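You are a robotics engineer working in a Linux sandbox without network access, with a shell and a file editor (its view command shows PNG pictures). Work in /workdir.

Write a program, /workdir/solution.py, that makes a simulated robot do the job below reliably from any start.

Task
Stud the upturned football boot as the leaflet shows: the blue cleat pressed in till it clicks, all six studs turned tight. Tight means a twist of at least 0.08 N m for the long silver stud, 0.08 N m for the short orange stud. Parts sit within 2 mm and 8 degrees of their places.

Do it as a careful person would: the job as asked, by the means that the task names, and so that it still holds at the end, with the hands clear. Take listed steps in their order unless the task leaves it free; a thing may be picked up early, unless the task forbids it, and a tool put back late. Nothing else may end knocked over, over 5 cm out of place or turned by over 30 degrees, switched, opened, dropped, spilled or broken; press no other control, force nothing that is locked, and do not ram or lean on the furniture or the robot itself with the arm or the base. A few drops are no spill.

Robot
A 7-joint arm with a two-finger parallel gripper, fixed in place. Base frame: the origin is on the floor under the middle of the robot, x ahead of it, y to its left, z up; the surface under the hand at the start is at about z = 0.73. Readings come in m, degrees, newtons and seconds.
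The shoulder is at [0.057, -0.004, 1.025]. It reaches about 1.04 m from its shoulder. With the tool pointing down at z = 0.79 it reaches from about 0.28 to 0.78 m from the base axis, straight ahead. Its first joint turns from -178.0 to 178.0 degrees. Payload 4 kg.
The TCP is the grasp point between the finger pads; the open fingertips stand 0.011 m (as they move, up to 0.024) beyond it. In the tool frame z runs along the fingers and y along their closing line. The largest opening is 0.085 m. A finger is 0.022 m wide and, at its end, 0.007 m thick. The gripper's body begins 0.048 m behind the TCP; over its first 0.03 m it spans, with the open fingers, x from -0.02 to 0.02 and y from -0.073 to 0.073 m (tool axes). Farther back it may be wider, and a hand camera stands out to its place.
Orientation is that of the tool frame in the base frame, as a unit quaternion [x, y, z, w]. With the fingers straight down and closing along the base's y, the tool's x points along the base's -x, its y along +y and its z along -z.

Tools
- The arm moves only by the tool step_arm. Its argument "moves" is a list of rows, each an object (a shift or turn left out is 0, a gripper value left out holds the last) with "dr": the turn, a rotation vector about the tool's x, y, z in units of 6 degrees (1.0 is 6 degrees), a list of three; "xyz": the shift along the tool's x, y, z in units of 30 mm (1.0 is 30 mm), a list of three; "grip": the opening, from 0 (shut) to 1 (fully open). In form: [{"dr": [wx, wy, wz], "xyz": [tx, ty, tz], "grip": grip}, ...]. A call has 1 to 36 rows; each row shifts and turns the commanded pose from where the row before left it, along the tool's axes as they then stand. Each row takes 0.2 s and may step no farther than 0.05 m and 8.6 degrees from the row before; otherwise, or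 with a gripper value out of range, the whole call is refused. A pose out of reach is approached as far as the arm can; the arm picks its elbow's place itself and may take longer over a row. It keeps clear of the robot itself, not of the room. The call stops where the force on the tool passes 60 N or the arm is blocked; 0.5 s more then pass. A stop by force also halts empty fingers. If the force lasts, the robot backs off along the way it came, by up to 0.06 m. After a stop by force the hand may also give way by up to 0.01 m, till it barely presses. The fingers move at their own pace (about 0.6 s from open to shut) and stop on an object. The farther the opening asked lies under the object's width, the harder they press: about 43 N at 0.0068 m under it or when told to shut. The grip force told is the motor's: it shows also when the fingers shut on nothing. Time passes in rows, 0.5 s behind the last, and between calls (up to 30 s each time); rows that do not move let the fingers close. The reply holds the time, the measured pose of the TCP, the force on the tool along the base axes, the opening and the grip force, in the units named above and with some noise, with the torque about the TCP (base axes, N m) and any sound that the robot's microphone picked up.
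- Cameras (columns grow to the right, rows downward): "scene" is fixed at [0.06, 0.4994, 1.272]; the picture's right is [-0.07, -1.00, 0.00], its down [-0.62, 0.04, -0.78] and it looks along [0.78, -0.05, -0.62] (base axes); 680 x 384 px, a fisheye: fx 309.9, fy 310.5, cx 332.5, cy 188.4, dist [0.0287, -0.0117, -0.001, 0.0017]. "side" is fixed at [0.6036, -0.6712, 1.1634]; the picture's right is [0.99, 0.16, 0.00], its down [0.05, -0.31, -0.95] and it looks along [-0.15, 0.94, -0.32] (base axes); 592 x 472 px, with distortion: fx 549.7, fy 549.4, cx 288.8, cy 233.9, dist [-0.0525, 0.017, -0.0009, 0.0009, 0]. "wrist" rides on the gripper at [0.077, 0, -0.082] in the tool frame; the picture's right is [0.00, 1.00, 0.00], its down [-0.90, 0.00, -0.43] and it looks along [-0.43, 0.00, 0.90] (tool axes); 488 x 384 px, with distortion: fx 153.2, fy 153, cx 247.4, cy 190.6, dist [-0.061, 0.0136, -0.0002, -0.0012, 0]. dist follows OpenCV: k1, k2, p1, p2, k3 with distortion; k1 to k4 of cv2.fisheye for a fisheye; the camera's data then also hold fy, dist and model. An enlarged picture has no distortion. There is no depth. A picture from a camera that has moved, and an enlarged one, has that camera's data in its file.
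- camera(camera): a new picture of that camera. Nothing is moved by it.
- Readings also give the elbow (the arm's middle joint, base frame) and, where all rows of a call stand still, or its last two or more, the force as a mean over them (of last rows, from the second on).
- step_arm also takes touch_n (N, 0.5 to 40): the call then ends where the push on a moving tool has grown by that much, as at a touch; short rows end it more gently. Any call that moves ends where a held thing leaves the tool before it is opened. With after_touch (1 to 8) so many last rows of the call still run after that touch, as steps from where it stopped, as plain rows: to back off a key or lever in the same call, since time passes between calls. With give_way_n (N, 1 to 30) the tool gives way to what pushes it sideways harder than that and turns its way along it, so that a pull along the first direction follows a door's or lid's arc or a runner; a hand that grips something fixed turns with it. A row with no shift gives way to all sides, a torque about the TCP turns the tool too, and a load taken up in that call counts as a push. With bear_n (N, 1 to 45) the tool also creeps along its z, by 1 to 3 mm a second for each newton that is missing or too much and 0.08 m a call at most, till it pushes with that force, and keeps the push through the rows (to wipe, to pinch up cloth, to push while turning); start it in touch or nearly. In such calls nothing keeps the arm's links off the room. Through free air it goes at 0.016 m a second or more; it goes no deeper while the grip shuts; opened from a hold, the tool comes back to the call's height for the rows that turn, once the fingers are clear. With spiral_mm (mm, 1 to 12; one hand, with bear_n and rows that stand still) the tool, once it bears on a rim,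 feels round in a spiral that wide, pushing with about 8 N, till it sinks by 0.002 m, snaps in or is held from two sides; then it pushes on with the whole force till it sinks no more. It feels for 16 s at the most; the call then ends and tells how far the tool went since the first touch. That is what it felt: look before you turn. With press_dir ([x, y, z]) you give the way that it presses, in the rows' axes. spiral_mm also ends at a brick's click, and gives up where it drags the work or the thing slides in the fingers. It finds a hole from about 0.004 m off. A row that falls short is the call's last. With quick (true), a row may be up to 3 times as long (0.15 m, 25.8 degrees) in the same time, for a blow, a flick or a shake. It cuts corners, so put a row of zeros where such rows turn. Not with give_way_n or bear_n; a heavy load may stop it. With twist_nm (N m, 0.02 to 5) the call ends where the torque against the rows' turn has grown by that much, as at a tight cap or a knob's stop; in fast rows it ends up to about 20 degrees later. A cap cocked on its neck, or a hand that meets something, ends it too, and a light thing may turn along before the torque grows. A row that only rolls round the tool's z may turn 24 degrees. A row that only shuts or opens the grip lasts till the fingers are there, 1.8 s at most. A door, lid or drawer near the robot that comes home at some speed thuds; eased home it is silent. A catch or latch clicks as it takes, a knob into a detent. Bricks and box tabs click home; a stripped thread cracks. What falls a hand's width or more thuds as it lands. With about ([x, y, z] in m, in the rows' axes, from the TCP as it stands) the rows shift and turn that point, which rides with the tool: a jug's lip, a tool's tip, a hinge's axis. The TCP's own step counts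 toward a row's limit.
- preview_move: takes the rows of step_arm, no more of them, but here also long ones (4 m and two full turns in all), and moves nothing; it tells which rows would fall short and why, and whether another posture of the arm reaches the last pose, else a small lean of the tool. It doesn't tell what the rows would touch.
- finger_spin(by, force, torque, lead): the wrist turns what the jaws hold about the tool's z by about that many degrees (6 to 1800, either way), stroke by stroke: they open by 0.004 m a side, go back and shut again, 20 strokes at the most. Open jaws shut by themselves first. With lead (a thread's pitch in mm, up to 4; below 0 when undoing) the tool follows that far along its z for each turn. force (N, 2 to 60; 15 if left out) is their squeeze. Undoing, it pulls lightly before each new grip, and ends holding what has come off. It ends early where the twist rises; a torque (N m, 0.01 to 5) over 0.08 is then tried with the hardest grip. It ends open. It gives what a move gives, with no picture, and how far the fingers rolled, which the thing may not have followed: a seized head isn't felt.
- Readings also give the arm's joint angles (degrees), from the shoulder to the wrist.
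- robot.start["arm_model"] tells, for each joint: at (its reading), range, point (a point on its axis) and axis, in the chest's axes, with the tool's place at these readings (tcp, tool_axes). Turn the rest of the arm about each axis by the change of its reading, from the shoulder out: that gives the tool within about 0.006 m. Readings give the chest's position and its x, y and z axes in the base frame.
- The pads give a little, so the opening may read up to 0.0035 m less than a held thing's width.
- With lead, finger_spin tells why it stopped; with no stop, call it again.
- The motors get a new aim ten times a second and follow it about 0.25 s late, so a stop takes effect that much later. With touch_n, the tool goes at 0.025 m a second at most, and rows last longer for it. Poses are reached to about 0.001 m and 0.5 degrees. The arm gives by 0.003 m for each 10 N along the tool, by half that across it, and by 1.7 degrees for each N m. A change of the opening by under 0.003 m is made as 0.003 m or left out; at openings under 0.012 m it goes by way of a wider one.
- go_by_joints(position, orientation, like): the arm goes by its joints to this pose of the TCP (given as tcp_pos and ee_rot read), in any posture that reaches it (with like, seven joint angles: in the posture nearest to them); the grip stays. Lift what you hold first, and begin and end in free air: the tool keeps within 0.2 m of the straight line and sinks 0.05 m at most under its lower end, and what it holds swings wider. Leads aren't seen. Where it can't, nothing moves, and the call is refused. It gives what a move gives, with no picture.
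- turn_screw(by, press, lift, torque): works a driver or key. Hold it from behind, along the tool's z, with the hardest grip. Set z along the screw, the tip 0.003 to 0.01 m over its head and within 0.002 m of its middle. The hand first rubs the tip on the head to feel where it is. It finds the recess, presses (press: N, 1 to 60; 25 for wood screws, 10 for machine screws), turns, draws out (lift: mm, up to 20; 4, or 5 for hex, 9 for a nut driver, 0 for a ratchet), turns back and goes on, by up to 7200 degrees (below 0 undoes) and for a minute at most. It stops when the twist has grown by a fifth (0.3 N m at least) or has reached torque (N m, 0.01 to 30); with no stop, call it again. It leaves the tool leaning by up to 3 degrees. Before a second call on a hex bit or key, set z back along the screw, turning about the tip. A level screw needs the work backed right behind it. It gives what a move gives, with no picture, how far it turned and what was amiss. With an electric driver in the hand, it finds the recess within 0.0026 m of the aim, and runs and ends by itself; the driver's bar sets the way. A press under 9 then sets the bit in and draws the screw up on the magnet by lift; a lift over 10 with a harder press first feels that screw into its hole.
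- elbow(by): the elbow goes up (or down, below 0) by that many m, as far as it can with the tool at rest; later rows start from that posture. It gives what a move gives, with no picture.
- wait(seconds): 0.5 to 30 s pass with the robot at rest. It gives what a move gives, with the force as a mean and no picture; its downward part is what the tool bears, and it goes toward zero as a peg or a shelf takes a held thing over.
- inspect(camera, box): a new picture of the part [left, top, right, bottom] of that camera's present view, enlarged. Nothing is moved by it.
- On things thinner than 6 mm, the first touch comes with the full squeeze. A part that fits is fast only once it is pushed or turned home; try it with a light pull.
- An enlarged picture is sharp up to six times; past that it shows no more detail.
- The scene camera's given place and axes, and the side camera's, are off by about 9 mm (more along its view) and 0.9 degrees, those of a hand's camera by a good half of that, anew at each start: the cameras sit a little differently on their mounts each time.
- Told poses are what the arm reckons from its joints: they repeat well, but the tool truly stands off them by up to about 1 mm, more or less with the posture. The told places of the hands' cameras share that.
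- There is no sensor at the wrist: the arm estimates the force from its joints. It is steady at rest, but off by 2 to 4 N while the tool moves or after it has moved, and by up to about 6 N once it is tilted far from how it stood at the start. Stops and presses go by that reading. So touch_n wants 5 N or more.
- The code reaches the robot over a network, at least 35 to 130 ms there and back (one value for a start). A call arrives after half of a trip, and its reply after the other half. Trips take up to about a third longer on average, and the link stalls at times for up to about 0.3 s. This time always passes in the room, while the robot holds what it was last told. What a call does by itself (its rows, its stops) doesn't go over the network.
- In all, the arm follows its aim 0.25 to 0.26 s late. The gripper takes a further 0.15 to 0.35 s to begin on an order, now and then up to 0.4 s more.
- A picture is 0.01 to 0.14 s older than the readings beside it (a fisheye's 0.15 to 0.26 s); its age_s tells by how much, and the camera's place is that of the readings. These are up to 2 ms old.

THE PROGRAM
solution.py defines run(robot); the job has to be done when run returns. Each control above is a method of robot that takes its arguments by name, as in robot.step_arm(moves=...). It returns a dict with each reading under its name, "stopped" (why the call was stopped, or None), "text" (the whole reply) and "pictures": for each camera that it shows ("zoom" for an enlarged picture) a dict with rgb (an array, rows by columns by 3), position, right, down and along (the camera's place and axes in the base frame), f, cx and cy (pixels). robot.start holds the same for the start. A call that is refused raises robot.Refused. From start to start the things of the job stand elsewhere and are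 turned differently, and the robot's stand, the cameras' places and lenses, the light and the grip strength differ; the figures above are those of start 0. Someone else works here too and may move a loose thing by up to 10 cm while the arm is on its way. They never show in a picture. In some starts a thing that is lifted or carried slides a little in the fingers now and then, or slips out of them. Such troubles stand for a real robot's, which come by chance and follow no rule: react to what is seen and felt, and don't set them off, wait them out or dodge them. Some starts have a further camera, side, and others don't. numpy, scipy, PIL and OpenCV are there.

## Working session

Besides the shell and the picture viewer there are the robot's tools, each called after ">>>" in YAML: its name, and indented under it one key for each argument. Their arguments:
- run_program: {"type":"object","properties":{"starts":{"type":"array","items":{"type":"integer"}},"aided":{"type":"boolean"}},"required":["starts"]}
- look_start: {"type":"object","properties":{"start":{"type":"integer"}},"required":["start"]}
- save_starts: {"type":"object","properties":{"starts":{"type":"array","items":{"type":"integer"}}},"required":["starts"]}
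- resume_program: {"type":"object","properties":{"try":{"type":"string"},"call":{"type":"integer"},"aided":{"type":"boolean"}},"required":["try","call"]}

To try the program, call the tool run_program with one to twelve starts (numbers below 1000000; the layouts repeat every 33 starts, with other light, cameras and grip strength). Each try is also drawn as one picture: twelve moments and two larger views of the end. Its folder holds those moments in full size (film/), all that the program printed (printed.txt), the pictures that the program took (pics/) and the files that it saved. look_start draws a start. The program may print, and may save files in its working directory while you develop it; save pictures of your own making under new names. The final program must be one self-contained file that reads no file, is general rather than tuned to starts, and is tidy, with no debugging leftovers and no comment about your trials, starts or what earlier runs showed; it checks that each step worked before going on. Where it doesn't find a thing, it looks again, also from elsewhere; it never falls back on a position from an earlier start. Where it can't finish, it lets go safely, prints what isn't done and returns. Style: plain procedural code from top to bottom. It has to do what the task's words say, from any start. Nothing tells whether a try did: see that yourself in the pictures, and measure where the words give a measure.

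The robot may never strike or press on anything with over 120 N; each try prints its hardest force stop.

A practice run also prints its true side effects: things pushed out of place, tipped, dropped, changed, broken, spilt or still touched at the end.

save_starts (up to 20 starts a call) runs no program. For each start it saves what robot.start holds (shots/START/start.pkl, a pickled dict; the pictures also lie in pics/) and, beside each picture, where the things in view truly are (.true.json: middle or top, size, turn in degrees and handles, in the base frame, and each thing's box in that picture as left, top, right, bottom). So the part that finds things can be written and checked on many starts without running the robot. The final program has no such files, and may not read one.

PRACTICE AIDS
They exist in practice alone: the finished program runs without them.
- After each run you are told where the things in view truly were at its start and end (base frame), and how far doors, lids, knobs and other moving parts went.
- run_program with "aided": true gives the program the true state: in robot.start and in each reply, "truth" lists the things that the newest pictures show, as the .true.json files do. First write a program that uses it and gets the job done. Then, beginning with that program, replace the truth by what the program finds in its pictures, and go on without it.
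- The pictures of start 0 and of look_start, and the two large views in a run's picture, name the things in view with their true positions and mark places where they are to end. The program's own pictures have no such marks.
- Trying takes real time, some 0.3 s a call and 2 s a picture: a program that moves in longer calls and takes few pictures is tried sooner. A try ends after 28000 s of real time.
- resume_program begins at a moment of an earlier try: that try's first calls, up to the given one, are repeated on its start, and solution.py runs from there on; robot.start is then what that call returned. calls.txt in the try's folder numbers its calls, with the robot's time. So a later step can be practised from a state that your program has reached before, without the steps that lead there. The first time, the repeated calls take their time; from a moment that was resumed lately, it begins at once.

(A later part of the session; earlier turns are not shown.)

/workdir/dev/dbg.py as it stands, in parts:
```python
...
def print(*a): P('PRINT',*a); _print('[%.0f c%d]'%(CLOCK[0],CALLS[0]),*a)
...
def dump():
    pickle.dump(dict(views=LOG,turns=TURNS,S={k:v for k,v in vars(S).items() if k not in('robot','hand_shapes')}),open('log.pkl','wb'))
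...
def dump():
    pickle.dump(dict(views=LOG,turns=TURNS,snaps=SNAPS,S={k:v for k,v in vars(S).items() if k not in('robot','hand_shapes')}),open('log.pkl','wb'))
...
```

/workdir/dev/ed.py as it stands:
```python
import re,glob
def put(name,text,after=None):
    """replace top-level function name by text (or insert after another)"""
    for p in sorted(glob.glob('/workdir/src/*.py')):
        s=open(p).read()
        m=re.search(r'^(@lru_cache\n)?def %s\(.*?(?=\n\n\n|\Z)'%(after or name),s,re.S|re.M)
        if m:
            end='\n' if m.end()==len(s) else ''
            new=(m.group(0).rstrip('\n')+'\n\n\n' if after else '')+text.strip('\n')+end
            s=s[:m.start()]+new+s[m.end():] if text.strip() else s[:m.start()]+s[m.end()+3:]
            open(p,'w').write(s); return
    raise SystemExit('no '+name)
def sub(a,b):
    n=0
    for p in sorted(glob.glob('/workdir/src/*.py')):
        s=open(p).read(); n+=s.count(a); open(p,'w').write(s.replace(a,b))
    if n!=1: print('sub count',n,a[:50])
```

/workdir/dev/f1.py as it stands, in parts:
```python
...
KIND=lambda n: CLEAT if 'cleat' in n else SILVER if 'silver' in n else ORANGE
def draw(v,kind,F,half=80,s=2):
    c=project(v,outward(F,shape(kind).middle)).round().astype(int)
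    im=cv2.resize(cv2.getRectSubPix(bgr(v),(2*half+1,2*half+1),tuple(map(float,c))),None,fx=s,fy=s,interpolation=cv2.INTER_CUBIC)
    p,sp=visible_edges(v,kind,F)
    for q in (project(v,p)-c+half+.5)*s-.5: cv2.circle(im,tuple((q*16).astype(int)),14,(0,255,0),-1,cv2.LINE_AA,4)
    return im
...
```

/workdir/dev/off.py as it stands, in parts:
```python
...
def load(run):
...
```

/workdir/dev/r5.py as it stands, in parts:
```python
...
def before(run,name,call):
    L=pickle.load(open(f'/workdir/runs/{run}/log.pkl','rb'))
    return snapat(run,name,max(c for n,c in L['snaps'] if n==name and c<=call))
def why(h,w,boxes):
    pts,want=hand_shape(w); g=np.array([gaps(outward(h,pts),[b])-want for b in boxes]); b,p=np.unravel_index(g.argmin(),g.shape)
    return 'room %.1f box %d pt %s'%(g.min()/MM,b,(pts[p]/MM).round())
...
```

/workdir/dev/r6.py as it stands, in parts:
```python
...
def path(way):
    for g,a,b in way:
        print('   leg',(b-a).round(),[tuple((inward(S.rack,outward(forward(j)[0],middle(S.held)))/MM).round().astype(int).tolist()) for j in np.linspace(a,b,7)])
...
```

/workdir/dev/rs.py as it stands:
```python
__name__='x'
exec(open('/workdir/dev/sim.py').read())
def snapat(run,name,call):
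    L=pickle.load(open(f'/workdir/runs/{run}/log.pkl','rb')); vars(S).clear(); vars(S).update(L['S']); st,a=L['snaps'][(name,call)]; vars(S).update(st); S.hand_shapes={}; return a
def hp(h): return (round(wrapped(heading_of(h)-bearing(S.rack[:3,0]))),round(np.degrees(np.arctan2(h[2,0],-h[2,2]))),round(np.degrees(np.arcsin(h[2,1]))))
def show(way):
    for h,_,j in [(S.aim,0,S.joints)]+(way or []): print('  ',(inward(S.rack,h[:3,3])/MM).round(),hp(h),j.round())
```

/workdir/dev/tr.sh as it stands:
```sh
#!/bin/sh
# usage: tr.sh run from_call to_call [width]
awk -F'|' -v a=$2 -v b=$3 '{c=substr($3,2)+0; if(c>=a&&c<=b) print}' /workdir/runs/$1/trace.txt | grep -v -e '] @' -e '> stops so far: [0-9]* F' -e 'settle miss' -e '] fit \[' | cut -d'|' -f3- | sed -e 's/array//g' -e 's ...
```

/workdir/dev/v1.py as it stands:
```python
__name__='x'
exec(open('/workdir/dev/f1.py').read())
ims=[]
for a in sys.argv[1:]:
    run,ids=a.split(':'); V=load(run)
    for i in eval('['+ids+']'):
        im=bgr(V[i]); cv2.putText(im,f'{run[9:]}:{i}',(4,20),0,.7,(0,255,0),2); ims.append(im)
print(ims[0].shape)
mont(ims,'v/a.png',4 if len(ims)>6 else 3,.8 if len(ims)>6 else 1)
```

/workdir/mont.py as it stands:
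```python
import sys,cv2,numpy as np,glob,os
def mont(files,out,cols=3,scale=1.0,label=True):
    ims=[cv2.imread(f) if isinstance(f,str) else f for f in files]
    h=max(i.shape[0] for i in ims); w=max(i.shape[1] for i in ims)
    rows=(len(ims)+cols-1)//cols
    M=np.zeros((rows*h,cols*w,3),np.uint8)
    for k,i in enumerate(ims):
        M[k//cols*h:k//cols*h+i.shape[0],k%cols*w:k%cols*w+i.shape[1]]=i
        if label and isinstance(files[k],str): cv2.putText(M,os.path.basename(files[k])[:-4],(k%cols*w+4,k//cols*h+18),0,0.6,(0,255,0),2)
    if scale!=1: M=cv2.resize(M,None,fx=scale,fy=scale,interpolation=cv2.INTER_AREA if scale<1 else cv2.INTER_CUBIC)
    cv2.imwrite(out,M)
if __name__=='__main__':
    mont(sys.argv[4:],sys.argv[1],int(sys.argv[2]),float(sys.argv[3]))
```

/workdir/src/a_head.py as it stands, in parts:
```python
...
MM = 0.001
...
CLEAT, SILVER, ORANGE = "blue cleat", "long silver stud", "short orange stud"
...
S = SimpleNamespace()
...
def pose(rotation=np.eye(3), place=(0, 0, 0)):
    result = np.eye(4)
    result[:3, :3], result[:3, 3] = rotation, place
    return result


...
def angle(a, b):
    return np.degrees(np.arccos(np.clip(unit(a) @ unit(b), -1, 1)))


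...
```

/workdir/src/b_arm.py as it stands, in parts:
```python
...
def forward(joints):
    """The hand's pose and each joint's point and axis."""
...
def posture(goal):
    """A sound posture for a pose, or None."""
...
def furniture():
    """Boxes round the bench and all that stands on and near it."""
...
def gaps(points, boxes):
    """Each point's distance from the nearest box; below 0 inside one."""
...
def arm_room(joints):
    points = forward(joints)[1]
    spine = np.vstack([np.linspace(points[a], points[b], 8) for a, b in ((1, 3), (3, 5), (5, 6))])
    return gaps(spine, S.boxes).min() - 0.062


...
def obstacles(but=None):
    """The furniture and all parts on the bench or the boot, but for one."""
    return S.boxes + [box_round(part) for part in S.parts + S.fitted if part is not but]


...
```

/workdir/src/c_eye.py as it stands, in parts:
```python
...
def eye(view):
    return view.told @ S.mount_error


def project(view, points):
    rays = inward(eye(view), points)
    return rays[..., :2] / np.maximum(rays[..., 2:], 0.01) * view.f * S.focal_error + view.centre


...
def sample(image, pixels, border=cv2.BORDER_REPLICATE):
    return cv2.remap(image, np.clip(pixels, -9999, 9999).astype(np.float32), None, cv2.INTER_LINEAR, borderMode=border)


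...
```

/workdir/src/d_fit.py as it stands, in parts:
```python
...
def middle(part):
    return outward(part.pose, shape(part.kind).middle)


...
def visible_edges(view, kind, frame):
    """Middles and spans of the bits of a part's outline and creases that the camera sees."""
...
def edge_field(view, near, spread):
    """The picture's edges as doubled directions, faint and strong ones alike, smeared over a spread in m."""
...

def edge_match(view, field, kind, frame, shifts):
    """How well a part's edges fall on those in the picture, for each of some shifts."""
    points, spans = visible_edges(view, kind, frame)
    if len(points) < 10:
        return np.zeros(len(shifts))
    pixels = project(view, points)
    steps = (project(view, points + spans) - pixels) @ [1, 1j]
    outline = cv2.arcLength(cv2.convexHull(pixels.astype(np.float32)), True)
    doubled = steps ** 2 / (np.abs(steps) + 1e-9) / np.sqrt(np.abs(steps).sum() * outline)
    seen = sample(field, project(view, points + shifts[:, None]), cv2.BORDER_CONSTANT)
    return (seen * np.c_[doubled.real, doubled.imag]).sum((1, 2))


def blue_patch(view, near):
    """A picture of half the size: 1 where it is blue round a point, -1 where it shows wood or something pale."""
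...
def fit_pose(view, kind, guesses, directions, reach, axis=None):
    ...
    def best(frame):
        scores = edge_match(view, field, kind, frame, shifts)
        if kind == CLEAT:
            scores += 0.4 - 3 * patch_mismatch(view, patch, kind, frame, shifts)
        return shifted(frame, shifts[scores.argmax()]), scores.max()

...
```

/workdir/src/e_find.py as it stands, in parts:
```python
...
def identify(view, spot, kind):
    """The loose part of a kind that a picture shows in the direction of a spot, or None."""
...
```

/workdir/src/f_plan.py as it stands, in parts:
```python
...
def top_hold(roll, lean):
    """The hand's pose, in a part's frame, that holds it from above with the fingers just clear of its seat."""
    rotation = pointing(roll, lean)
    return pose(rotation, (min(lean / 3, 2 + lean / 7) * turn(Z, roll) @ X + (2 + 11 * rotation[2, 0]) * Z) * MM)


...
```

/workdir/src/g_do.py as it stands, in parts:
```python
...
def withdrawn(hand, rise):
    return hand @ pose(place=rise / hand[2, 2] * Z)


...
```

```bash
cd /workdir && sh dev/tr.sh 048_start104 925 1215 220; sh dev/tr.sh 048_start115 60 125 220; python3 dev/v1.py 048_start104:28,29,38,118,157,340,343,344; cat dev/f1.py
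```

```text
c927|v351] touch 2.17 off [0.67 0.12] (140, 30, 0)
c935|v351] touch -1.53 off [-0.08 -2.45] (140, 30, 0)
c941|v352] standing 33 {'name': 'long silver stud', 'centre': [0.64, 0.1, 0.874], 'size': [0.016, 0.018, 0.025], 'yaw': -176.0, 'tilt': 0, 'foot_top_z': [0.862, 0.887]}
c1194|v352] > stopped in row 3: the held thing left the tool; the commanded pose is now the measured one F [-1.6, -1.0, 0.1]
c1194|v352] PRINT Setback: the hand was stopped while turning: stopped in row 3: the held thing left the tool; the commanded pose is now the measured one.
c1201|v353] standing 40 {'name': 'long silver stud', 'centre': [0.64, 0.1, 0.87], 'size': [0.016, 0.018, 0.025], 'yaw': -110.0, 'tilt': 0, 'foot_top_z': [0.857, 0.882]}
c1204|v354] standing 41 {'name': 'long silver stud', 'centre': [0.64, 0.1, 0.87], 'size': [0.016, 0.018, 0.025], 'yaw': -110.0, 'tilt': 0, 'foot_top_z': [0.857, 0.882]}
c1211|v354] ran 16 total 2175
c1211|v354] work namespace(heading=60, lean=25, stroke=60, seat=([0.76, 0.05, 0.86]), turned=None)
c1215|v355] leaflet [-182. 39. -14.]
c63|v38] identify silver [ 92. -67. -8.] None TRUE None
c64|v39] identify orange [219. 28. -8.] o(220.6,28.6,-8.0)t90b-171/1.08 TRUE ('orange', ([-0.05, 0.51, 0.16]), 90)
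c65|v40] identify orange [226. -41. -8.] o(227.3,-38.1,-8.0)t90b-104/1.04 TRUE ('orange', ([-0.55, -0.19, 0.16]), 90)
c66|v41] identify silver [70. 96. -8.] None TRUE ('centre', None, 90)
c67|v42] identify silver [-10. -67. -8.] None TRUE None
c67|v42] survey c(58.3,76.5,-10.2)t90b128/1.39 o(-146.3,72.7,-8.0)t90b-89/1.19 o(220.6,28.6,-8.0)t90b-171/1.08 s(-73.7,88.1,-8.0)t90b65/1.05 o(227.3,-38.1,-8.0)t90b-104/1.04 o(-50.3,51.2,-8.0)t90b-114/0.95 s(-25.3,-30.0,
c67|v42] move relay c(58.3,76.5,-10.2)t90b128/1.39 (-102, -24, 0) (30, -24, 0) [174.52 34.85 -10.03]
c71|v43] identify cleat [ 58. 76. -10.] c(57.1,78.1,-10.2)t90b128/1.44 TRUE ('centre', ([-1.35, 1.56, -0.02]), 90)
c75|v43] pick None w24.8
c76|v43] > stopped: the held thing left the tool; the commanded pose is now the measured one F [-1.4, 0.0, -0.4]
c76|v43] PRINT Setback: the arm was stopped on its way: the held thing left the tool; the commanded pose is now the measured one.
c84|v44] leaflet [-182. 27. -14.]
c86|v46] identify cleat [171. 35. -8.] c(173.6,34.7,-10.2)t90b179/1.34 TRUE ('centre', ([-0.05, -0.26, -0.02]), 90)
c87|v47] identify orange [-146. 71. -8.] o(-146.2,72.6,-8.0)t90b-88/1.14 TRUE ('orange', ([0.25, 0.74, 0.16]), 90)
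c88|v48] identify silver [-27. -67. -8.] None TRUE None
c89|v49] identify orange [-51. 50. -8.] o(-50.2,51.3,-8.0)t90b-114/0.98 TRUE ('orange', ([0.25, 0.14, 0.16]), 90)
c90|v50] identify silver [-124. -66. -8.] None TRUE None
c91|v51] identify silver [-26. -28. -8.] s(-25.2,-30.1,-7.7)t104b-82/0.91 TRUE ('silver', ([-0.05, 0.64, 0.45]), 104)
c92|v52] identify silver [-75. 90. -8.] s(-73.6,88.1,-8.0)t90b65/1.01 TRUE ('silver', ([-0.05, -0.06, 0.16]), 90)
c93|v53] identify silver [-128. 110. -8.] None TRUE None
c94|v54] identify silver [-168. 153. -8.] None TRUE None
c95|v55] identify silver [101. 100. -8.] None TRUE None
c99|v57] identify silver [-131. -68. -8.] None TRUE None
c100|v58] identify silver [-227. -68. -8.] None TRUE None
c101|v59] identify silver [-172. 151. -8.] None TRUE None
c105|v61] identify silver [ 92. -67. -8.] None TRUE None
c106|v62] identify orange [219. 28. -8.] o(220.9,28.5,-8.0)t90b-170/1.10 TRUE ('orange', ([0.25, 0.41, 0.16]), 90)
c107|v63] identify orange [226. -41. -8.] o(227.6,-38.1,-8.0)t90b-104/1.04 TRUE ('orange', ([-0.25, -0.19, 0.16]), 90)
c108|v64] identify silver [-10. -67. -8.] None TRUE None
c108|v64] survey c(173.6,34.7,-10.2)t90b179/1.34 o(-146.2,72.6,-8.0)t90b-88/1.14 o(220.9,28.5,-8.0)t90b-170/1.10 o(227.6,-38.1,-8.0)t90b-104/1.04 s(-73.6,88.1,-8.0)t90b65/1.01 o(-50.2,51.3,-8.0)t90b-114/0.98 s(-25.2,-30.
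c108|v64] move relay c(173.6,34.7,-10.2)t90b179/1.34 (-91, 0, 0) (-10, 0, 0) [180. 39. -14.5]
c112|v65] identify cleat [174. 35. -10.] c(172.7,36.0,-10.2)t90b179/1.59 TRUE ('centre', ([-0.92, 1.03, -0.02]), 90)
c116|v65] pick None w18.9
c117|v65] > stopped: the held thing left the tool; the commanded pose is now the measured one F [-1.5, 1.1, -0.6]
c117|v65] PRINT Setback: the arm was stopped on its way: the held thing left the tool; the commanded pose is now the measured one.
c125|v66] leaflet [-182. 27. -14.]
(385, 488, 3)
exec(open('/workdir/dev/off.py').read())
import time
KIND=lambda n: CLEAT if 'cleat' in n else SILVER if 'silver' in n else ORANGE
def draw(v,kind,F,half=80,s=2):
    c=project(v,outward(F,shape(kind).middle)).round().astype(int)
    im=cv2.resize(cv2.getRectSubPix(bgr(v),(2*half+1,2*half+1),tuple(map(float,c))),None,fx=s,fy=s,interpolation=cv2.INTER_CUBIC)
    p,sp=visible_edges(v,kind,F)
    for q in (project(v,p)-c+half+.5)*s-.5: cv2.circle(im,tuple((q*16).astype(int)),14,(0,255,0),-1,cv2.LINE_AA,4)
    return im
if __name__=='__main__':
  ims=[]; rng=np.random.default_rng(0)
  for s in (0,2,16):
    V=load(f'012_start{s}')
    for v in V:
        if getattr(v,'tag','')!='part': continue
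        t=v.truth; k=KIND(t['name']); c=np.array(t['centre'])+rng.uniform(-3,3,3)*MM; t0=time.time()
        lev=S.rack[2,3]-.016
        G=[resting(k,turn(Z,y)@turn(Y,tilt)@turn(Z,roll),c,lev) for tilt,roll,per in RESTS[k] for y in range(0,per,10)]
        if t['tilt']==0: G+=[resting(k,turn(Z,y),c,lev+.01) for y in range(0,60,10)]
        F,sc=fit_pose([v],k,G,[X,Y],.008,[Z])
        print(s,k,'%.2f'%sc,(outward(F,shape(k).middle)-t['centre'])/MM,round(angle(F[:3,2],Z)),t['tilt'],round(wrapped(bearing(F[:3,2])-t['yaw']),1),'%.1fs'%(time.time()-t0))
        ims.append(draw(v,k,F))
  mont(ims,'v/a.png',6,.9)
```

View /workdir/v/a.png

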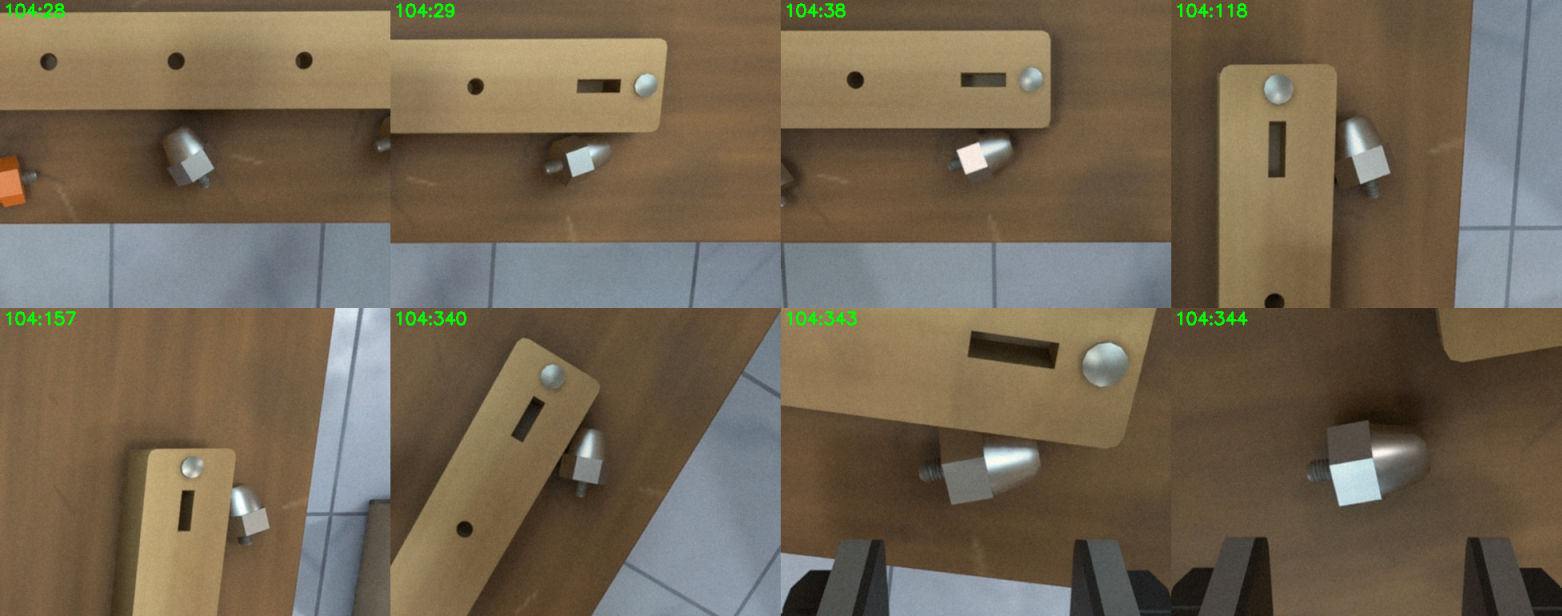

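```bash
cd /workdir && ls -la runs/*/log.pkl | awk '{print $5/1e6, $9}' | column -c 200 | tail -40; cat dev/r5.py | head -50
```

```text
exec(open('/workdir/dev/rs.py').read())
def before(run,name,call):
    L=pickle.load(open(f'/workdir/runs/{run}/log.pkl','rb'))
    return snapat(run,name,max(c for n,c in L['snaps'] if n==name and c<=call))
def why(h,w,boxes):
    pts,want=hand_shape(w); g=np.array([gaps(outward(h,pts),[b])-want for b in boxes]); b,p=np.unravel_index(g.argmin(),g.shape)
    return 'room %.1f box %d pt %s'%(g.min()/MM,b,(pts[p]/MM).round())
if len(sys.argv)>1:
  for run,call in (('024_start48',426),('024_start46',571),('023_start20',514)):
    part,hand,op=before(run,'come_to',call)
    first,put=relaying(part); print(run,hp(first),hp(put))
    S.parts=[p for p in S.parts if p is not part]; S.held=SimpleNamespace(kind=part.kind,pose=np.linalg.inv(first)@part.pose)
    S.aim=S.hand=backed_off(first); S.joints=posture(S.aim); S.width=.02
    way=route(backed_off(put)); show(way)
    def swing(g,j):
        print('    swing',(inward(S.rack,g[:3,3])/MM).round(),hp(g),j.round(),'turn',np.linalg.norm(turn_between(S.aim,g)).round(),'line room',[round(hand_room(blend(S.aim,g,s),.02,obstacles())/MM) for s in np.linspace(0,1,9)]); S.aim=g
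    for leg in way: sweep(*leg)bash: column: command not found
```

```bash
cd /workdir && ls -la runs/*/log.pkl | awk '{printf "%d:%s ", $5/1e6, substr($9,6,12)}'; echo; cat dev/rs.py; cat > dev/r8.py <<'EOF'
import sys; sys.argv=sys.argv[:1]
exec(open('/workdir/dev/r5.py').read())
kind,work=before('048_start148','screw_stud',604)
over = pose(S.boot[:3, :3], work.seat) @ top_hold(work.heading - work.stroke / 2, work.lean)
g=withdrawn(over,.035); B=obstacles()
print(S.width,S.joints,posture(g),why(g,S.width,B),why(S.hand,S.width,B),arm_room(S.joints))
last=posture(g)
for s in np.linspace(0,1,11):
    j=S.joints+s*(last-S.joints); h=forward(j)[0]; print(round(s,1),hp(h),why(h,S.width,B),round(arm_room(j)/MM))
for hd in range(-60,61,20):
    print(hd,[why(withdrawn(pose(S.boot[:3, :3], work.seat) @ top_hold(hd, 0),r),.025,B[5:-8]) for r in (0,.035)])
EOF
python3 dev/r8.py
```

```text
11:004_start0/l 26:005_start0/l 2:006_start0/l 10:007_start0/l 12:008_start0/l 5:009_start0/l 8:010_start0/l 6:011_start0/l 15:012_start0/l 17:012_start16/ 27:012_start2/l 33:015_start0/l 27:015_start1/l 0:015_start3/l 32:015_start6/l 0:016_start6/l 0:017_start0/l 0:018_start0/l 0:018_start1/l 0:018_start3/l 0:018_start4/l 0:018_start6/l 0:018_start7/l 40:019_start6/l 0:020_start6/l 32:022_start24/ 30:023_start18/ 24:023_start24/ 31:024_start35/ 40:024_start36/ 35:024_start41/ 36:024_start43/ 33:024_start44/ 33:024_start46/ 34:025_start25/ 36:025_start29/ 38:025_start48/ 38:025_start65/ 5:043_start19/ 5:044_start19/ 2:045_start19/ 27:048_start104 16:048_start115 9:048_start137 13:048_start148 
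__name__='x'
exec(open('/workdir/dev/sim.py').read())
def snapat(run,name,call):
    L=pickle.load(open(f'/workdir/runs/{run}/log.pkl','rb')); vars(S).clear(); vars(S).update(L['S']); st,a=L['snaps'][(name,call)]; vars(S).update(st); S.hand_shapes={}; return a
def hp(h): return (round(wrapped(heading_of(h)-bearing(S.rack[:3,0]))),round(np.degrees(np.arctan2(h[2,0],-h[2,2]))),round(np.degrees(np.arcsin(h[2,1]))))
def show(way):
    for h,_,j in [(S.aim,0,S.joints)]+(way or []): print('  ',(inward(S.rack,h[:3,3])/MM).round(),hp(h),j.round())
0.0248 [ 109.4   49.2   66.9   78.9  -45.3   80.4 -102.7] [ 76.75  36.58   0.    77.65   0.    65.77 -76.72] room 22.2 box 22 pt [ -4. -20.   0.] room 28.9 box 22 pt [-11. -20.   0.] -0.031840329645427996
0.0 (-60, 0, 0) room 28.9 box 22 pt [-11. -20.   0.] -32
0.1 (-55, 1, 2) room 27.8 box 3 pt [-11. -20.   0.] -20
0.2 (-50, 2, 4) room 17.2 box 3 pt [-11. -20.   0.] -8
0.3 (-44, 2, 6) room 9.6 box 3 pt [-11. -20.   0.] 4
0.4 (-39, 2, 7) room 4.9 box 3 pt [-11. -20.   0.] 16
0.5 (-32, 1, 7) room 3.1 box 3 pt [-11. -20.   0.] 28
0.6 (-26, 1, 7) room 4.0 box 3 pt [-11. -20.   0.] 39
0.7 (-20, 0, 6) room 7.8 box 3 pt [-11. -20.   0.] 46
0.8 (-13, 0, 5) room 14.2 box 3 pt [ 11. -20.   0.] 48
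0.9 (-7, 0, 3) room 20.7 box 22 pt [ -7. -24.  -4.] 48
1.0 (0, 0, 0) room 22.2 box 22 pt [ -4. -20.   0.] 50
-60 ['room 26.7 box 7 pt [ 11. -26. -18.]', 'room 37.6 box 2 pt [ -56.   17. -100.]']
-40 ['room 26.8 box 2 pt [ -56.   17. -100.]', 'room 29.1 box 2 pt [ -56.   17. -100.]']
-20 ['room 25.3 box 2 pt [ -56.   17. -100.]', 'room 31.6 box 2 pt [ -56.   -6. -100.]']
0 ['room 24.7 box 2 pt [ -56.  -17. -100.]', 'room 29.6 box 2 pt [ -56.  -17. -100.]']
20 ['room 28.2 box 2 pt [ -56.  -17. -100.]', 'room 40.0 box 2 pt [ -56.  -17. -100.]']
40 ['room 29.3 box 7 pt [ 11.  26. -18.]', 'room 29.5 box 2 pt [ -14.  -65. -101.]']
60 ['room 19.1 box 2 pt [ -14.  -65. -101.]', 'room 19.7 box 2 pt [-14. -65. -80.]']
```

```bash
cd /workdir && cat >> dev/r8.py <<'EOF'
points=forward(S.joints)[1]; print(points)
spine = np.vstack([np.linspace(points[a], points[b], 8) for a, b in ((1, 3), (3, 5), (5, 6))])
G=np.array([gaps(spine,[b]) for b in S.boxes]); print(np.unravel_index(G.argmin(),G.shape),G.min(1))
L=pickle.load(open('/workdir/runs/048_start148/log.pkl','rb'))
for (n,c),(st,a) in L['snaps'].items(): print(n,c,st['joints'],round(arm_room(st['joints'])/MM))
T=[t for t in L['turns'] if t[0]==2]
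print([ (t[1],np.round(t[7][0]).tolist()) for t in T[:24]])
EOF
python3 dev/r8.py | tail -n +20
```

```text
[[ 0.06  0.    0.9 ]
 [ 0.06  0.    1.02]
 [ 0.02  0.15  1.16]
 [-0.04  0.31  1.3 ]
 [ 0.11  0.45  1.26]
 [ 0.18  0.52  1.24]
 [ 0.18  0.52  1.07]]
(np.int64(6), np.int64(5)) [0.34 0.35 0.33 0.21 0.22 0.28 0.03 0.12 0.18 0.35 0.26 0.3  0.21 0.13 0.47 0.47 0.34]
fit_part 35 [ 21.6  37.6   1.6 128.9  95.8 -40.2 -21.4] 92
survey 35 [ 21.6  37.6   1.6 128.9  95.8 -40.2 -21.4] 92
come_to 67 [ 31.7  26.8  -0.4 100.5 -17.3  46.1  69.2] 92
come_to 83 [ 43.8  74.2  -0.6  27.7  -5.1 101.5 -14.1] 42
come_to 98 [  48.5   50.9    2.6   76.5   -2.5   52.6 -160.2] 61
stand_in_rack 106 [  48.    50.4    1.8   77.4   -1.8   52.2 -160.6] 63
come_to 121 [  6.7  79.6   3.6 111.6  84.9 -94.8  10.8] 87
set_in 131 [ 48.2  43.6   1.   88.9  -0.9  47.4 -48.3] 83
press_cleat 146 [ 63.9  45.2   1.2  60.5  -0.7  73.  -62.7] 49
fit_part 154 [ 63.8  46.2   1.2  58.8  -0.9  74.8 -62.6] 47
survey 154 [ 63.8  46.2   1.2  58.8  -0.9  74.8 -62.6] 47
come_to 181 [ 31.3  26.8  -1.1 100.6 -16.7  45.9  68.9] 92
stand_in_rack 189 [  50.1   31.2   -4.5  127.1  -32.5   13.3 -105.9] 90
come_to 207 [  6.3  84.2   2.4 125.5  86.  -94.8  29.5] 91
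set_in 217 [ 55.5  38.3  -0.7 100.9   0.5  40.8 -20. ] 76
screw_stud 235 [ 98.4  46.   43.5  68.3 -31.1  76.5 -97. ] 9
fit_part 514 [ 80.   41.9   4.4  67.3  -3.1  70.7 -70.2] 24
survey 514 [ 80.   41.9   4.4  67.3  -3.1  70.7 -70.2] 24
come_to 539 [ 31.3  26.8  -0.8 100.7 -17.4  45.9  69.5] 92
come_to 554 [ 39.9  42.3  -3.3 126.5  27.5 -28.9  -5.3] 92
stand_in_rack 563 [50.7 48.3 -1.2 82.2  1.  49.5 15.7] 37
come_to 581 [  7.7  84.6   1.9 125.7  84.5 -95.6  29.8] 84
set_in 591 [ 55.3  38.3  -1.  100.8   1.1  41.  -26.9] 76
screw_stud 604 [ 109.4   49.2   66.9   78.9  -45.3   80.4 -102.7] -32
screw_stud 635 [ 76.8  36.7   0.1  77.4  -0.1  66.  -76.8] 49
fit_part 820 [ 76.7  36.5  -0.3  77.8   0.3  65.6 -36.9] 49
survey 820 [ 76.7  36.5  -0.3  77.8   0.3  65.6 -36.9] 49
come_to 844 [ 31.4  26.7  -0.7 100.9 -17.5  45.7  69.6] 92
stand_in_rack 852 [  39.1   48.7    2.5   81.1   -2.6   50.3 -141. ] 70
come_to 866 [  7.5  84.7   2.2 125.7  84.9 -95.6  30. ] 85
set_in 876 [ 56.4  38.1   0.5 101.2  -0.5  40.5 -56. ] 76
screw_stud 894 [ 83.6  52.6  43.   53.7 -32.9  83.9 -99.8] 13
fit_part 1158 [ 70.6  48.9   8.5  53.8  -6.5  77.8 -73.5] 15
survey 1158 [ 70.6  48.9   8.5  53.8  -6.5  77.8 -73.5] 15
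come_to 1182 [ 31.3  26.7  -0.6 100.9 -17.8  45.7  70. ] 92
stand_in_rack 1190 [ 41.8  53.3  -4.1  70.9   3.9  55.9 143.6] 70
come_to 1205 [  7.3  84.7   2.2 125.5  85.2 -95.5  29.7] 86
set_in 1217 [ 55.4  38.3  -0.9 100.8   0.8  40.8   4.1] 76
screw_stud 1234 [ 97.2  60.   81.7  70.7 -59.2  92.6 -87.6] 15
fit_part 1427 [ 65.1  40.9   0.2  69.5  -0.1  69.6 -24.7] 73
survey 1427 [ 65.1  40.9   0.2  69.5  -0.1  69.6 -24.7] 73
come_to 1439 [ 42.8  13.4  -5.3 122.4 -16.1  34.3  54.8] 92
come_to 1456 [ 44.6  48.4   0.3  82.4  -6.3  45.1 -40.1] 75
stand_in_rack 1464 [  48.1   50.5    2.4   77.    -2.4   52.4 -144.2] 65
come_to 1487 [  8.2  84.4   2.3 125.2  84.3 -95.9  29.2] 83
set_in 1497 [ 55.3  38.3  -0.8 100.9   0.7  40.7 -25.6] 76
screw_stud 1517 [ 75.9  55.1  41.9  47.5 -33.1  86.  -85.8] 24
fit_part 1795 [ 64.3  52.2   8.3  46.9  -6.6  81.1 -58.4] 25
survey 1795 [ 64.3  52.2   8.3  46.9  -6.6  81.1 -58.4] 25
come_to 1805 [ 43.9  13.2  -4.  122.6 -16.7  34.2  55.2] 92
come_to 1820 [ 43.3  38.6  -3.9 124.3  83.3 -23.3 -32.9] 92
stand_in_rack 1829 [  64.5   40.9    2.2   99.3   -2.3   39.9 -141.1] 39
come_to 1847 [  8.3  84.6   2.6 125.5  84.3 -96.3  29.5] 84
set_in 1857 [ 55.4  38.3  -1.  100.8   0.9  40.8 -27.4] 75
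screw_stud 1876 [ 86.4  60.   75.3  61.3 -57.2  92.7 -88.2] 47
[((0, -120), [0.0, -3.0, 6.0]), ((np.float64(0.0), np.float64(-20.0)), [0.0, -2.0, 2.0]), ((np.float64(-20.0), np.float64(-40.0)), [-1.0, -2.0, 3.0]), ((np.float64(-40.0), np.float64(-60.0)), [-1.0, -2.0, 4.0]), ((np.float64(-60.0), np.float64(-80.0)), [-0.0, -0.0, 5.0]), ((np.float64(-80.0), np.float64(-100.0)), [-2.0, -2.0, 6.0]), ((np.float64(-100.0), np.float64(-120.0)), [-1.0, -0.0, 7.0]), ((-120, 0), [0.0, -2.0, 0.0]), ((np.float64(0.0), np.float64(-20.0)), [-1.0, -1.0, 4.0]), ((np.float64(-20.0), np.float64(-40.0)), [-0.0, -0.0, 5.0]), ((np.float64(-40.0), np.float64(-60.0)), [1.0, -1.0, 4.0]), ((np.float64(-60.0), np.float64(-80.0)), [2.0, -3.0, 6.0]), ((np.float64(-80.0), np.float64(-100.0)), [2.0, -1.0, 2.0]), ((np.float64(-100.0), np.float64(-120.0)), [2.0, -2.0, 4.0]), ((-120, 0), [-0.0, 1.0, 0.0]), ((np.float64(0.0), np.float64(-20.0)), [-2.0, -2.0, 4.0]), ((np.float64(-20.0), np.float64(-40.0)), [-0.0, -2.0, 6.0]), ((np.float64(-40.0), np.float64(-60.0)), [-1.0, -3.0, 5.0]), ((np.float64(-60.0), np.float64(-80.0)), [-0.0, -2.0, 5.0]), ((np.float64(-80.0), np.float64(-100.0)), [-2.0, -1.0, 8.0]), ((np.float64(-100.0), np.float64(-120.0)), [1.0, -4.0, 6.0]), ((-120, 0), [-0.0, -0.0, 1.0]), ((np.float64(0.0), np.float64(-20.0)), [2.0, 2.0, 1.0]), ((np.float64(-20.0), np.float64(-40.0)), [3.0, 0.0, 3.0])]
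```

```bash
cd /workdir && cat > dev/r9.py <<'EOF'
import sys; sys.argv=sys.argv[:1]
exec(open('/workdir/dev/r5.py').read())
def rolled_posture(joints,degrees,w=np.ones(7)):
    for _ in range(int(degrees/5)):
        hand,points,axes=forward(joints)
        J=np.c_[np.cross(axes,hand[:3,3]-points),axes].T
        joints=joints+w*(np.linalg.pinv(J*w)@[0,0,0,0,0,-5])
    return joints
for run in ('048_start148','048_start137','025_start25','025_start29','024_start35','024_start43'):
    L=pickle.load(open(f'/workdir/runs/{run}/log.pkl','rb'))
    for (n,c),(st,a) in L['snaps'].items():
        if n!='screw_stud': continue
        vars(S).clear(); vars(S).update(L['S']); vars(S).update(st); S.hand_shapes={}
        S.boxes=furniture()
        kind,work=a
        j0=posture(withdrawn(pose(S.boot[:3,:3],work.seat)@top_hold(work.heading,work.lean),.028))
        if j0 is None: print('none'); continue
        j=rolled_posture(j0,work.stroke)
        print(run,c,work.heading,work.lean,work.stroke,S.joints.round(),j.round(),round(arm_room(S.joints)/MM),round(arm_room(j)/MM))
EOF
python3 dev/r9.py
```

```text
048_start148 235 20 0 60 [ 98.  46.  44.  68. -31.  76. -97.] [  85.   43.   14.   68.  -10.   70. -111.] 9 23
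048_start148 604 60 0 120 [ 109.   49.   67.   79.  -45.   80. -103.] [  94.   39.   30.   79.  -20.   67. -122.] -32 26
048_start148 635 60 0 120 [ 77.  37.   0.  77.  -0.  66. -77.] [  94.   39.   30.   79.  -20.   67. -122.] 49 26
048_start148 894 10 0 60 [  84.   53.   43.   54.  -33.   84. -100.] [  73.   49.   13.   55.  -10.   77. -112.] 13 15
048_start148 1234 60 0 120 [ 97.  60.  82.  71. -59.  93. -88.] [  80.   43.   29.   71.  -20.   71. -111.] 15 58
048_start148 1517 20 0 60 [ 76.  55.  42.  48. -33.  86. -86.] [ 66.  53.  12.  48. -10.  80. -97.] 24 24
048_start148 1876 60 0 120 [ 86.  60.  75.  61. -57.  93. -88.] [  72.   47.   28.   62.  -20.   75. -107.] 47 70
048_start137 243 160 35 60 [ -2.  35.   2.  91. -48.  44.  92.] [ -3.  37.   4.  91. -48.  45.  93.] 71 82
048_start137 588 150 25 60 [  7.  31.  11.  93. -35.  44.  70.] [  5.  32.  10.  94. -37.  43.  73.] 81 87
048_start137 902 60 25 60 [ 30.  52.  37.  59.  -9.  60. -50.] [ 31.  51.  37.  63.  -7.  56. -52.] 15 20
048_start137 1220 60 0 120 [ 15.  59.  49.  41. -40.  91. -90.] [  8.  56.  22.  41. -18.  85. -98.] 74 73
048_start137 1487 60 20 60 [ 15.  57.  26.  41.  -7.  70. -46.] [ 16.  56.  26.  46.  -6.  67. -47.] 25 29
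048_start137 1819 70 10 60 [  4.  55.  15.  41.  -7.  76. -30.] [  5.  55.  17.  43.  -8.  74. -30.] 78 79
```

```bash
cd /workdir && sed -i 's/j=rolled_posture(j0,work.stroke)/j=rolled_posture(j0,work.stroke,np.array([1,1,1,1,1,1,.3]))/' dev/r9.py && python3 dev/r9.py; python3 - <<'EOF'
import cv2
a=cv2.imread('/workdir/shots/16/pics/000_wrist.png'); print(a.shape)
import glob; print(glob.glob('/workdir/shots/16/pics/*.png'), glob.glob('/workdir/runs/048_start148/film/*')[:30])
EOF
```

```text
048_start148 235 20 0 60 [ 98.  46.  44.  68. -31.  76. -97.] [110.  57.  74.  69. -54.  86. -85.] 9 -28
048_start148 604 60 0 120 [ 109.   49.   67.   79.  -45.   80. -103.] [112.  81. 119.  75. -85. 118. -89.] -32 -35
048_start148 635 60 0 120 [ 77.  37.   0.  77.  -0.  66. -77.] [112.  81. 119.  75. -85. 118. -89.] 49 -35
048_start148 894 10 0 60 [  84.   53.   43.   54.  -33.   84. -100.] [ 93.  61.  74.  55. -58.  92. -89.] 13 8
048_start148 1234 60 0 120 [ 97.  60.  82.  71. -59.  93. -88.] [ 97.  78. 115.  67. -85. 115. -83.] 15 21
048_start148 1517 20 0 60 [ 76.  55.  42.  48. -33.  86. -86.] [ 84.  63.  73.  48. -59.  94. -77.] 24 17
048_start148 1876 60 0 120 [ 86.  60.  75.  61. -57.  93. -88.] [ 88.  76. 110.  57. -86. 112. -84.] 47 46
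048_start137 243 160 35 60 [ -2.  35.   2.  91. -48.  44.  92.] [ 12.  38.  29.  92. -64.  55. 102.] 71 87
048_start137 588 150 25 60 [  7.  31.  11.  93. -35.  44.  70.] [ 32.  40.  55.  95. -65.  61.  91.] 81 92
048_start137 902 60 25 60 [ 30.  52.  37.  59.  -9.  60. -50.] [ 47.  76. 105.  63. -73.  81. -21.] 15 0
048_start137 1220 60 0 120 [ 15.  59.  49.  41. -40.  91. -90.] [ 20.  73.  99.  37. -84. 108. -84.] 74 54
048_start137 1487 60 20 60 [ 15.  57.  26.  41.  -7.  70. -46.] [ 31.  73.  95.  45. -71.  85. -25.] 25 13
048_start137 1819 70 10 60 [  4.  55.  15.  41.  -7.  76. -30.] [ 21.  67.  80.  43. -64.  88. -11.] 78 70
(384, 488, 3)
['/workdir/shots/16/pics/000_scene.png', '/workdir/shots/16/pics/000_wrist.png', '/workdir/shots/16/pics/000_side.png'] ['/workdir/runs/048_start148/film/03_216s.png', '/workdir/runs/048_start148/film/07_1086s.png', '/workdir/runs/048_start148/film/10_2243s.png', '/workdir/runs/048_start148/film/04_342s.png', '/workdir/runs/048_start148/film/11_2431s.png', '/workdir/runs/048_start148/film/00_0s.png', '/workdir/runs/048_start148/film/06_797s.png', '/workdir/runs/048_start148/film/08_1335s.png', '/workdir/runs/048_start148/film/02_133s.png', '/workdir/runs/048_start148/film/01_52s.png', '/workdir/runs/048_start148/film/09_1644s.png', '/workdir/runs/048_start148/film/05_647s.png']
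```

```bash
cd /workdir && sed -i 's/1,1,1,1,1,1,.3/1,1,1,1,1,1,.55/' dev/r9.py && python3 dev/r9.py | grep ' 0 [0-9]* \[' ; cat > dev/s8.py <<'EOF'
__name__='x'
exec(open('/workdir/dev/f1.py').read())
from multiprocessing import Pool
import __main__
cv2.setNumThreads(1)
GOOD_FIT=0
def job(run):
    V=load(run); S.setbacks=0; S.boxes=furniture(); out=[]; n=0
    for v in V:
        if getattr(v,'tag','')!='part' or v.kind!=SILVER: continue
        T=[t for t in v.truth if 'silver' in t['name'] and np.linalg.norm(t['centre']-v.spot)<.013]
        n+=not T
        if not T and n%(3 if '048' in run else 5): continue
        r=identify(v,v.spot,SILVER)
        if r: out.append((run,v.id,bool(T),r.score,T and np.linalg.norm(middle(r)-T[0]['centre'])/MM,np.linalg.norm(v.spot-eye(v)[:3,3]),draw(v,SILVER,r.pose)))
    return out
job.__module__='__main__'
runs=[r.split('/')[-2] for r in sorted(glob.glob('/workdir/runs/02[3-5]*/log.pkl')+glob.glob('/workdir/runs/048*/log.pkl'))]
R=sum(Pool(2).map(job,runs,1),[])
pickle.dump(R,open('/tmp/silver.pkl','wb'))
for name,sel in (('true far',lambda r:r[2] and r[5]>.2),('true near',lambda r:r[2] and r[5]<=.2),('false',lambda r:not r[2])):
    s=np.array([r[3] for r in R if sel(r)]); print(name,len(s),np.percentile(s,[0,1,5,10,25,50,75,90,95,99,100]))
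EOF
time OMP_NUM_THREADS=1 python3 dev/s8.py
```

```text
048_start148 235 20 0 60 [ 98.  46.  44.  68. -31.  76. -97.] [  96.   45.   38.   69.  -27.   74. -100.] 9 16
048_start148 604 60 0 120 [ 109.   49.   67.   79.  -45.   80. -103.] [ 112.   54.   75.   79.  -51.   83. -100.] -32 -35
048_start148 635 60 0 120 [ 77.  37.   0.  77.  -0.  66. -77.] [ 112.   54.   75.   79.  -51.   83. -100.] 49 -35
048_start148 894 10 0 60 [  84.   53.   43.   54.  -33.   84. -100.] [  81.   51.   35.   55.  -27.   80. -102.] 13 14
048_start148 1234 60 0 120 [ 97.  60.  82.  71. -59.  93. -88.] [ 96.  56.  73.  70. -52.  86. -92.] 15 18
048_start148 1517 20 0 60 [ 76.  55.  42.  48. -33.  86. -86.] [ 73.  54.  33.  48. -27.  83. -89.] 24 23
048_start148 1876 60 0 120 [ 86.  60.  75.  61. -57.  93. -88.] [ 86.  58.  70.  61. -52.  89. -90.] 47 47
048_start137 1220 60 0 120 [ 15.  59.  49.  41. -40.  91. -90.] [ 17.  62.  58.  41. -48.  93. -88.] 74 69
true far 106 [0.59 0.6  0.65 0.69 0.81 0.87 0.99 1.06 1.08 1.28 1.32]
true near 145 [0.85 0.87 0.93 1.02 1.09 1.19 1.3  1.38 1.44 1.51 1.81]
false 72 [0.22 0.23 0.25 0.29 0.32 0.4  0.5  0.66 0.76 0.84 0.84]
real	1m49.964s
user	3m29.396s
sys	0m4.141s
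```

```bash
cd /workdir && python3 - <<'EOF'
import pickle,cv2,sys
sys.path.insert(0,'.')
from mont import mont
R=pickle.load(open('/tmp/silver.pkl','rb'))
F=sorted([r for r in R if not r[2]],key=lambda r:-r[3])[:14]
T=sorted([r for r in R if r[2]],key=lambda r:r[3])[:21]
ims=[]
for r in F+T:
    im=r[6].copy(); cv2.putText(im,'%s %s:%d %.2f'%('T' if r[2] else 'F',r[0][9:],r[1],r[3]),(4,24),0,.8,(0,255,255),2); ims.append(im)
mont(ims,'v/a.png',7,.62)
print([(r[0][9:],round(r[3],2),round(r[4],1)) for r in T])
EOF
```

```text
[('104', np.float64(0.59), np.float64(0.9)), ('104', np.float64(0.6), np.float64(0.7)), ('44', np.float64(0.61), np.float64(1.4)), ('104', np.float64(0.61), np.float64(1.0)), ('44', np.float64(0.64), np.float64(1.0)), ('104', np.float64(0.65), np.float64(0.7)), ('44', np.float64(0.65), np.float64(0.7)), ('18', np.float64(0.67), np.float64(0.4)), ('18', np.float64(0.67), np.float64(0.5)), ('18', np.float64(0.68), np.float64(0.5)), ('104', np.float64(0.68), np.float64(1.5)), ('104', np.float64(0.69), np.float64(1.3)), ('104', np.float64(0.69), np.float64(4.4)), ('104', np.float64(0.7), np.float64(1.3)), ('104', np.float64(0.7), np.float64(1.0)), ('104', np.float64(0.71), np.float64(1.3)), ('104', np.float64(0.72), np.float64(1.0)), ('104', np.float64(0.73), np.float64(1.4)), ('104', np.float64(0.75), np.float64(1.0)), ('24', np.float64(0.75), np.float64(1.1)), ('24', np.float64(0.76), np.float64(0.9))]
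```

View /workdir/v/a.png

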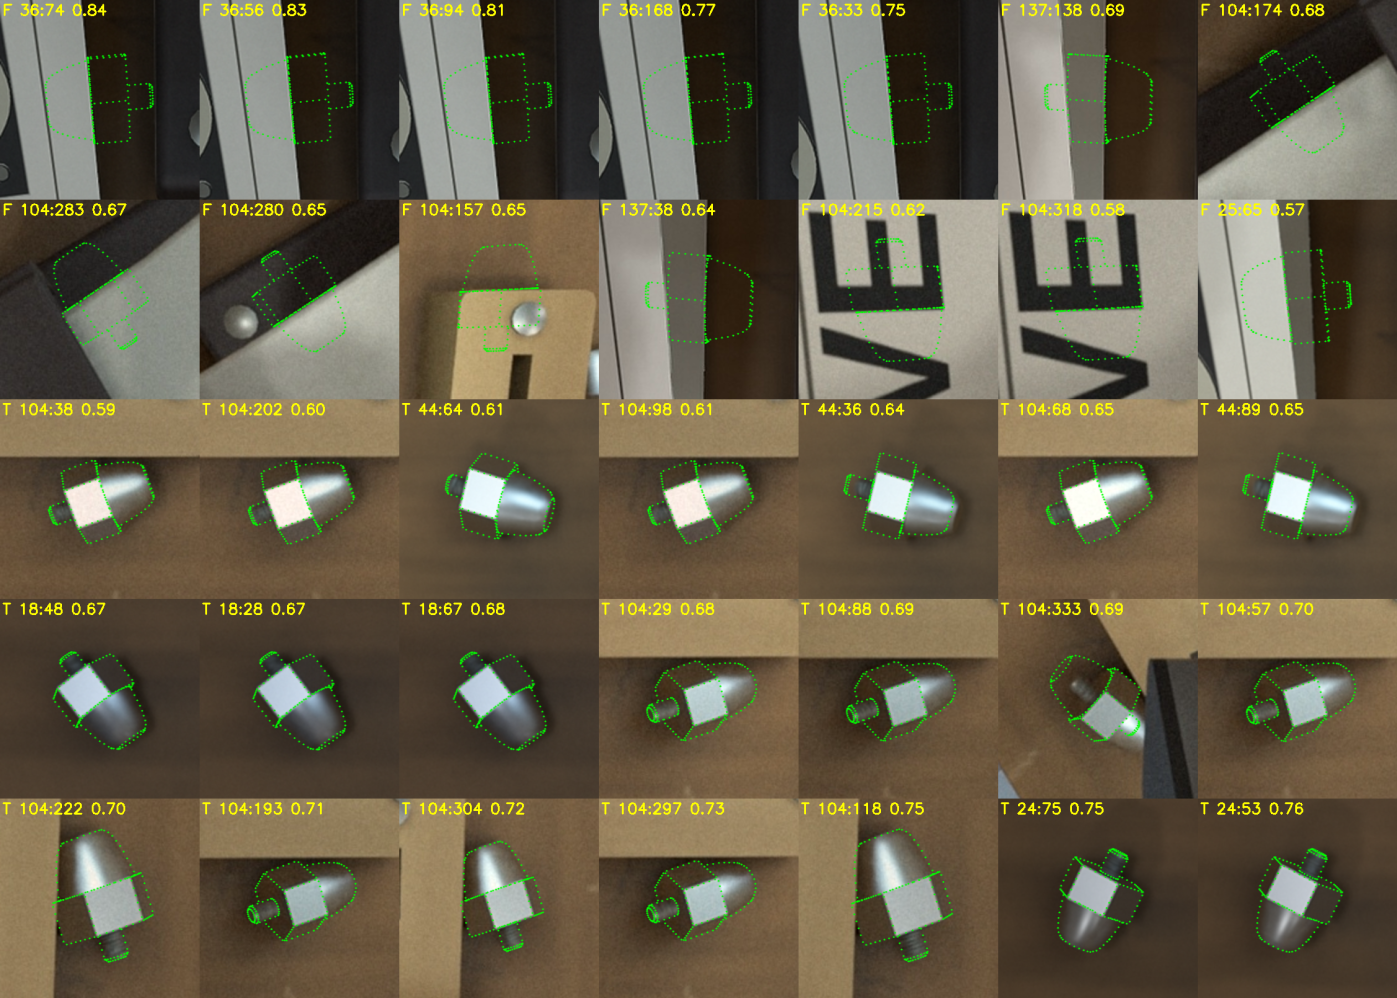

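```bash
cd /workdir && cat > /tmp/e.py <<'EOF'
exec(open('/workdir/dev/ed.py').read())
put('edge_match','''
def edge_match(view, field, kind, frame, shifts):
    """For each of some shifts: how well a part's edges fall on the picture's, and how much of that runs all one way."""
    points, spans = visible_edges(view, kind, frame)
    if len(points) < 10:
        return np.zeros((2, len(shifts)))
    pixels = project(view, points)
    steps = (project(view, points + spans) - pixels) @ [1, 1j]
    outline = cv2.arcLength(cv2.convexHull(pixels.astype(np.float32)), True)
    doubled = steps ** 2 / (np.abs(steps) + 1e-9) / np.sqrt(np.abs(steps).sum() * outline)
    seen = sample(field, project(view, points + shifts[:, None]), cv2.BORDER_CONSTANT)
    matches = (seen * np.c_[doubled.real, doubled.imag]).sum(2)
    return matches.sum(1), np.abs(matches @ np.exp(2j * np.angle(steps)))
''')
sub("scores = edge_match(view, field, kind, frame, shifts)\n","scores = edge_match(view, field, kind, frame, shifts)[0]\n")
EOF
python3 /tmp/e.py; cat > dev/s9.py <<'EOF'
__name__='x'
exec(open('/workdir/dev/f1.py').read())
from multiprocessing import Pool
cv2.setNumThreads(1)
GOOD_FIT=-5
def job(run):
    V=load(run); S.setbacks=0; S.boxes=furniture(); out=[]; n=0
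    for v in V:
        if getattr(v,'tag','')!='part': continue
        T=[t for t in v.truth if ('stud' in t['name'] or 'cleat' in t['name']) and KIND(t['name'])==v.kind and np.linalg.norm(t['centre']-v.spot)<.013]
        n+=1
        if T and v.kind!=SILVER and n%3: continue
        r=identify(v,v.spot,v.kind)
        if r:
            tot,an=edge_match(v,edge_field(v,middle(r),.00005),v.kind,r.pose,np.zeros((1,3)))
            out.append((run,v.id,bool(T),r.score,T and np.linalg.norm(middle(r)-T[0]['centre'])/MM,np.linalg.norm(v.spot-eye(v)[:3,3]),draw(v,v.kind,r.pose),v.kind,tot[0],an[0]))
    return out
job.__module__='__main__'
runs=[r.split('/')[-2] for r in sorted(glob.glob('/workdir/runs/02[3-5]*/log.pkl')+glob.glob('/workdir/runs/04*/log.pkl'))]
R=sum(Pool(2).map(job,runs,1),[])
pickle.dump(R,open('/tmp/silver.pkl','wb'))
im=np.full((700,1500,3),255,np.uint8)
for x in np.arange(0,2,.25): cv2.line(im,(int(x*800),0),(int(x*800),700),(200,200,200)); cv2.line(im,(0,int(690-x*800)),(1500,int(690-x*800)),(200,200,200))
for r in R: cv2.circle(im,(int(r[3]*800),int(690-r[9]*800)),4,{SILVER:(0,0,0),ORANGE:(0,140,255),CLEAT:(255,0,0)}[r[7]] if r[2] or r[7]!=SILVER else (0,0,255),-1 if r[2] else 1)
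cv2.imwrite('/workdir/v/a.png',im)
EOF
time OMP_NUM_THREADS=1 python3 dev/s9.py
```

```text
multiprocessing.pool.RemoteTraceback: 
"""
Traceback (most recent call last):
  File "/workdir/dev/s9.py", line 15, in job
    tot,an=edge_match(v,edge_field(v,middle(r),.00005),v.kind,r.pose,np.zeros((1,3)))
                                     ~~~~~~^^^
  File "/workdir/src/d_fit.py", line 41, in middle
    return outward(part.pose, shape(part.kind).middle)
  File "/workdir/src/a_head.py", line 82, in outward
    return np.asarray(points) @ frame[:3, :3].T + frame[:3, 3]
                                ~~~~~^^^^^^^^
TypeError: 'NoneType' object is not subscriptable
"""

The above exception was the direct cause of the following exception:

Traceback (most recent call last):
  File "/workdir/dev/s9.py", line 20, in <module>
    R=sum(Pool(2).map(job,runs,1),[])
          ~~~~~~~~~~~^^^^^^^^^^^^
TypeError: 'NoneType' object is not subscriptable

real	0m30.802s
user	0m56.375s
sys	0m3.487s
```

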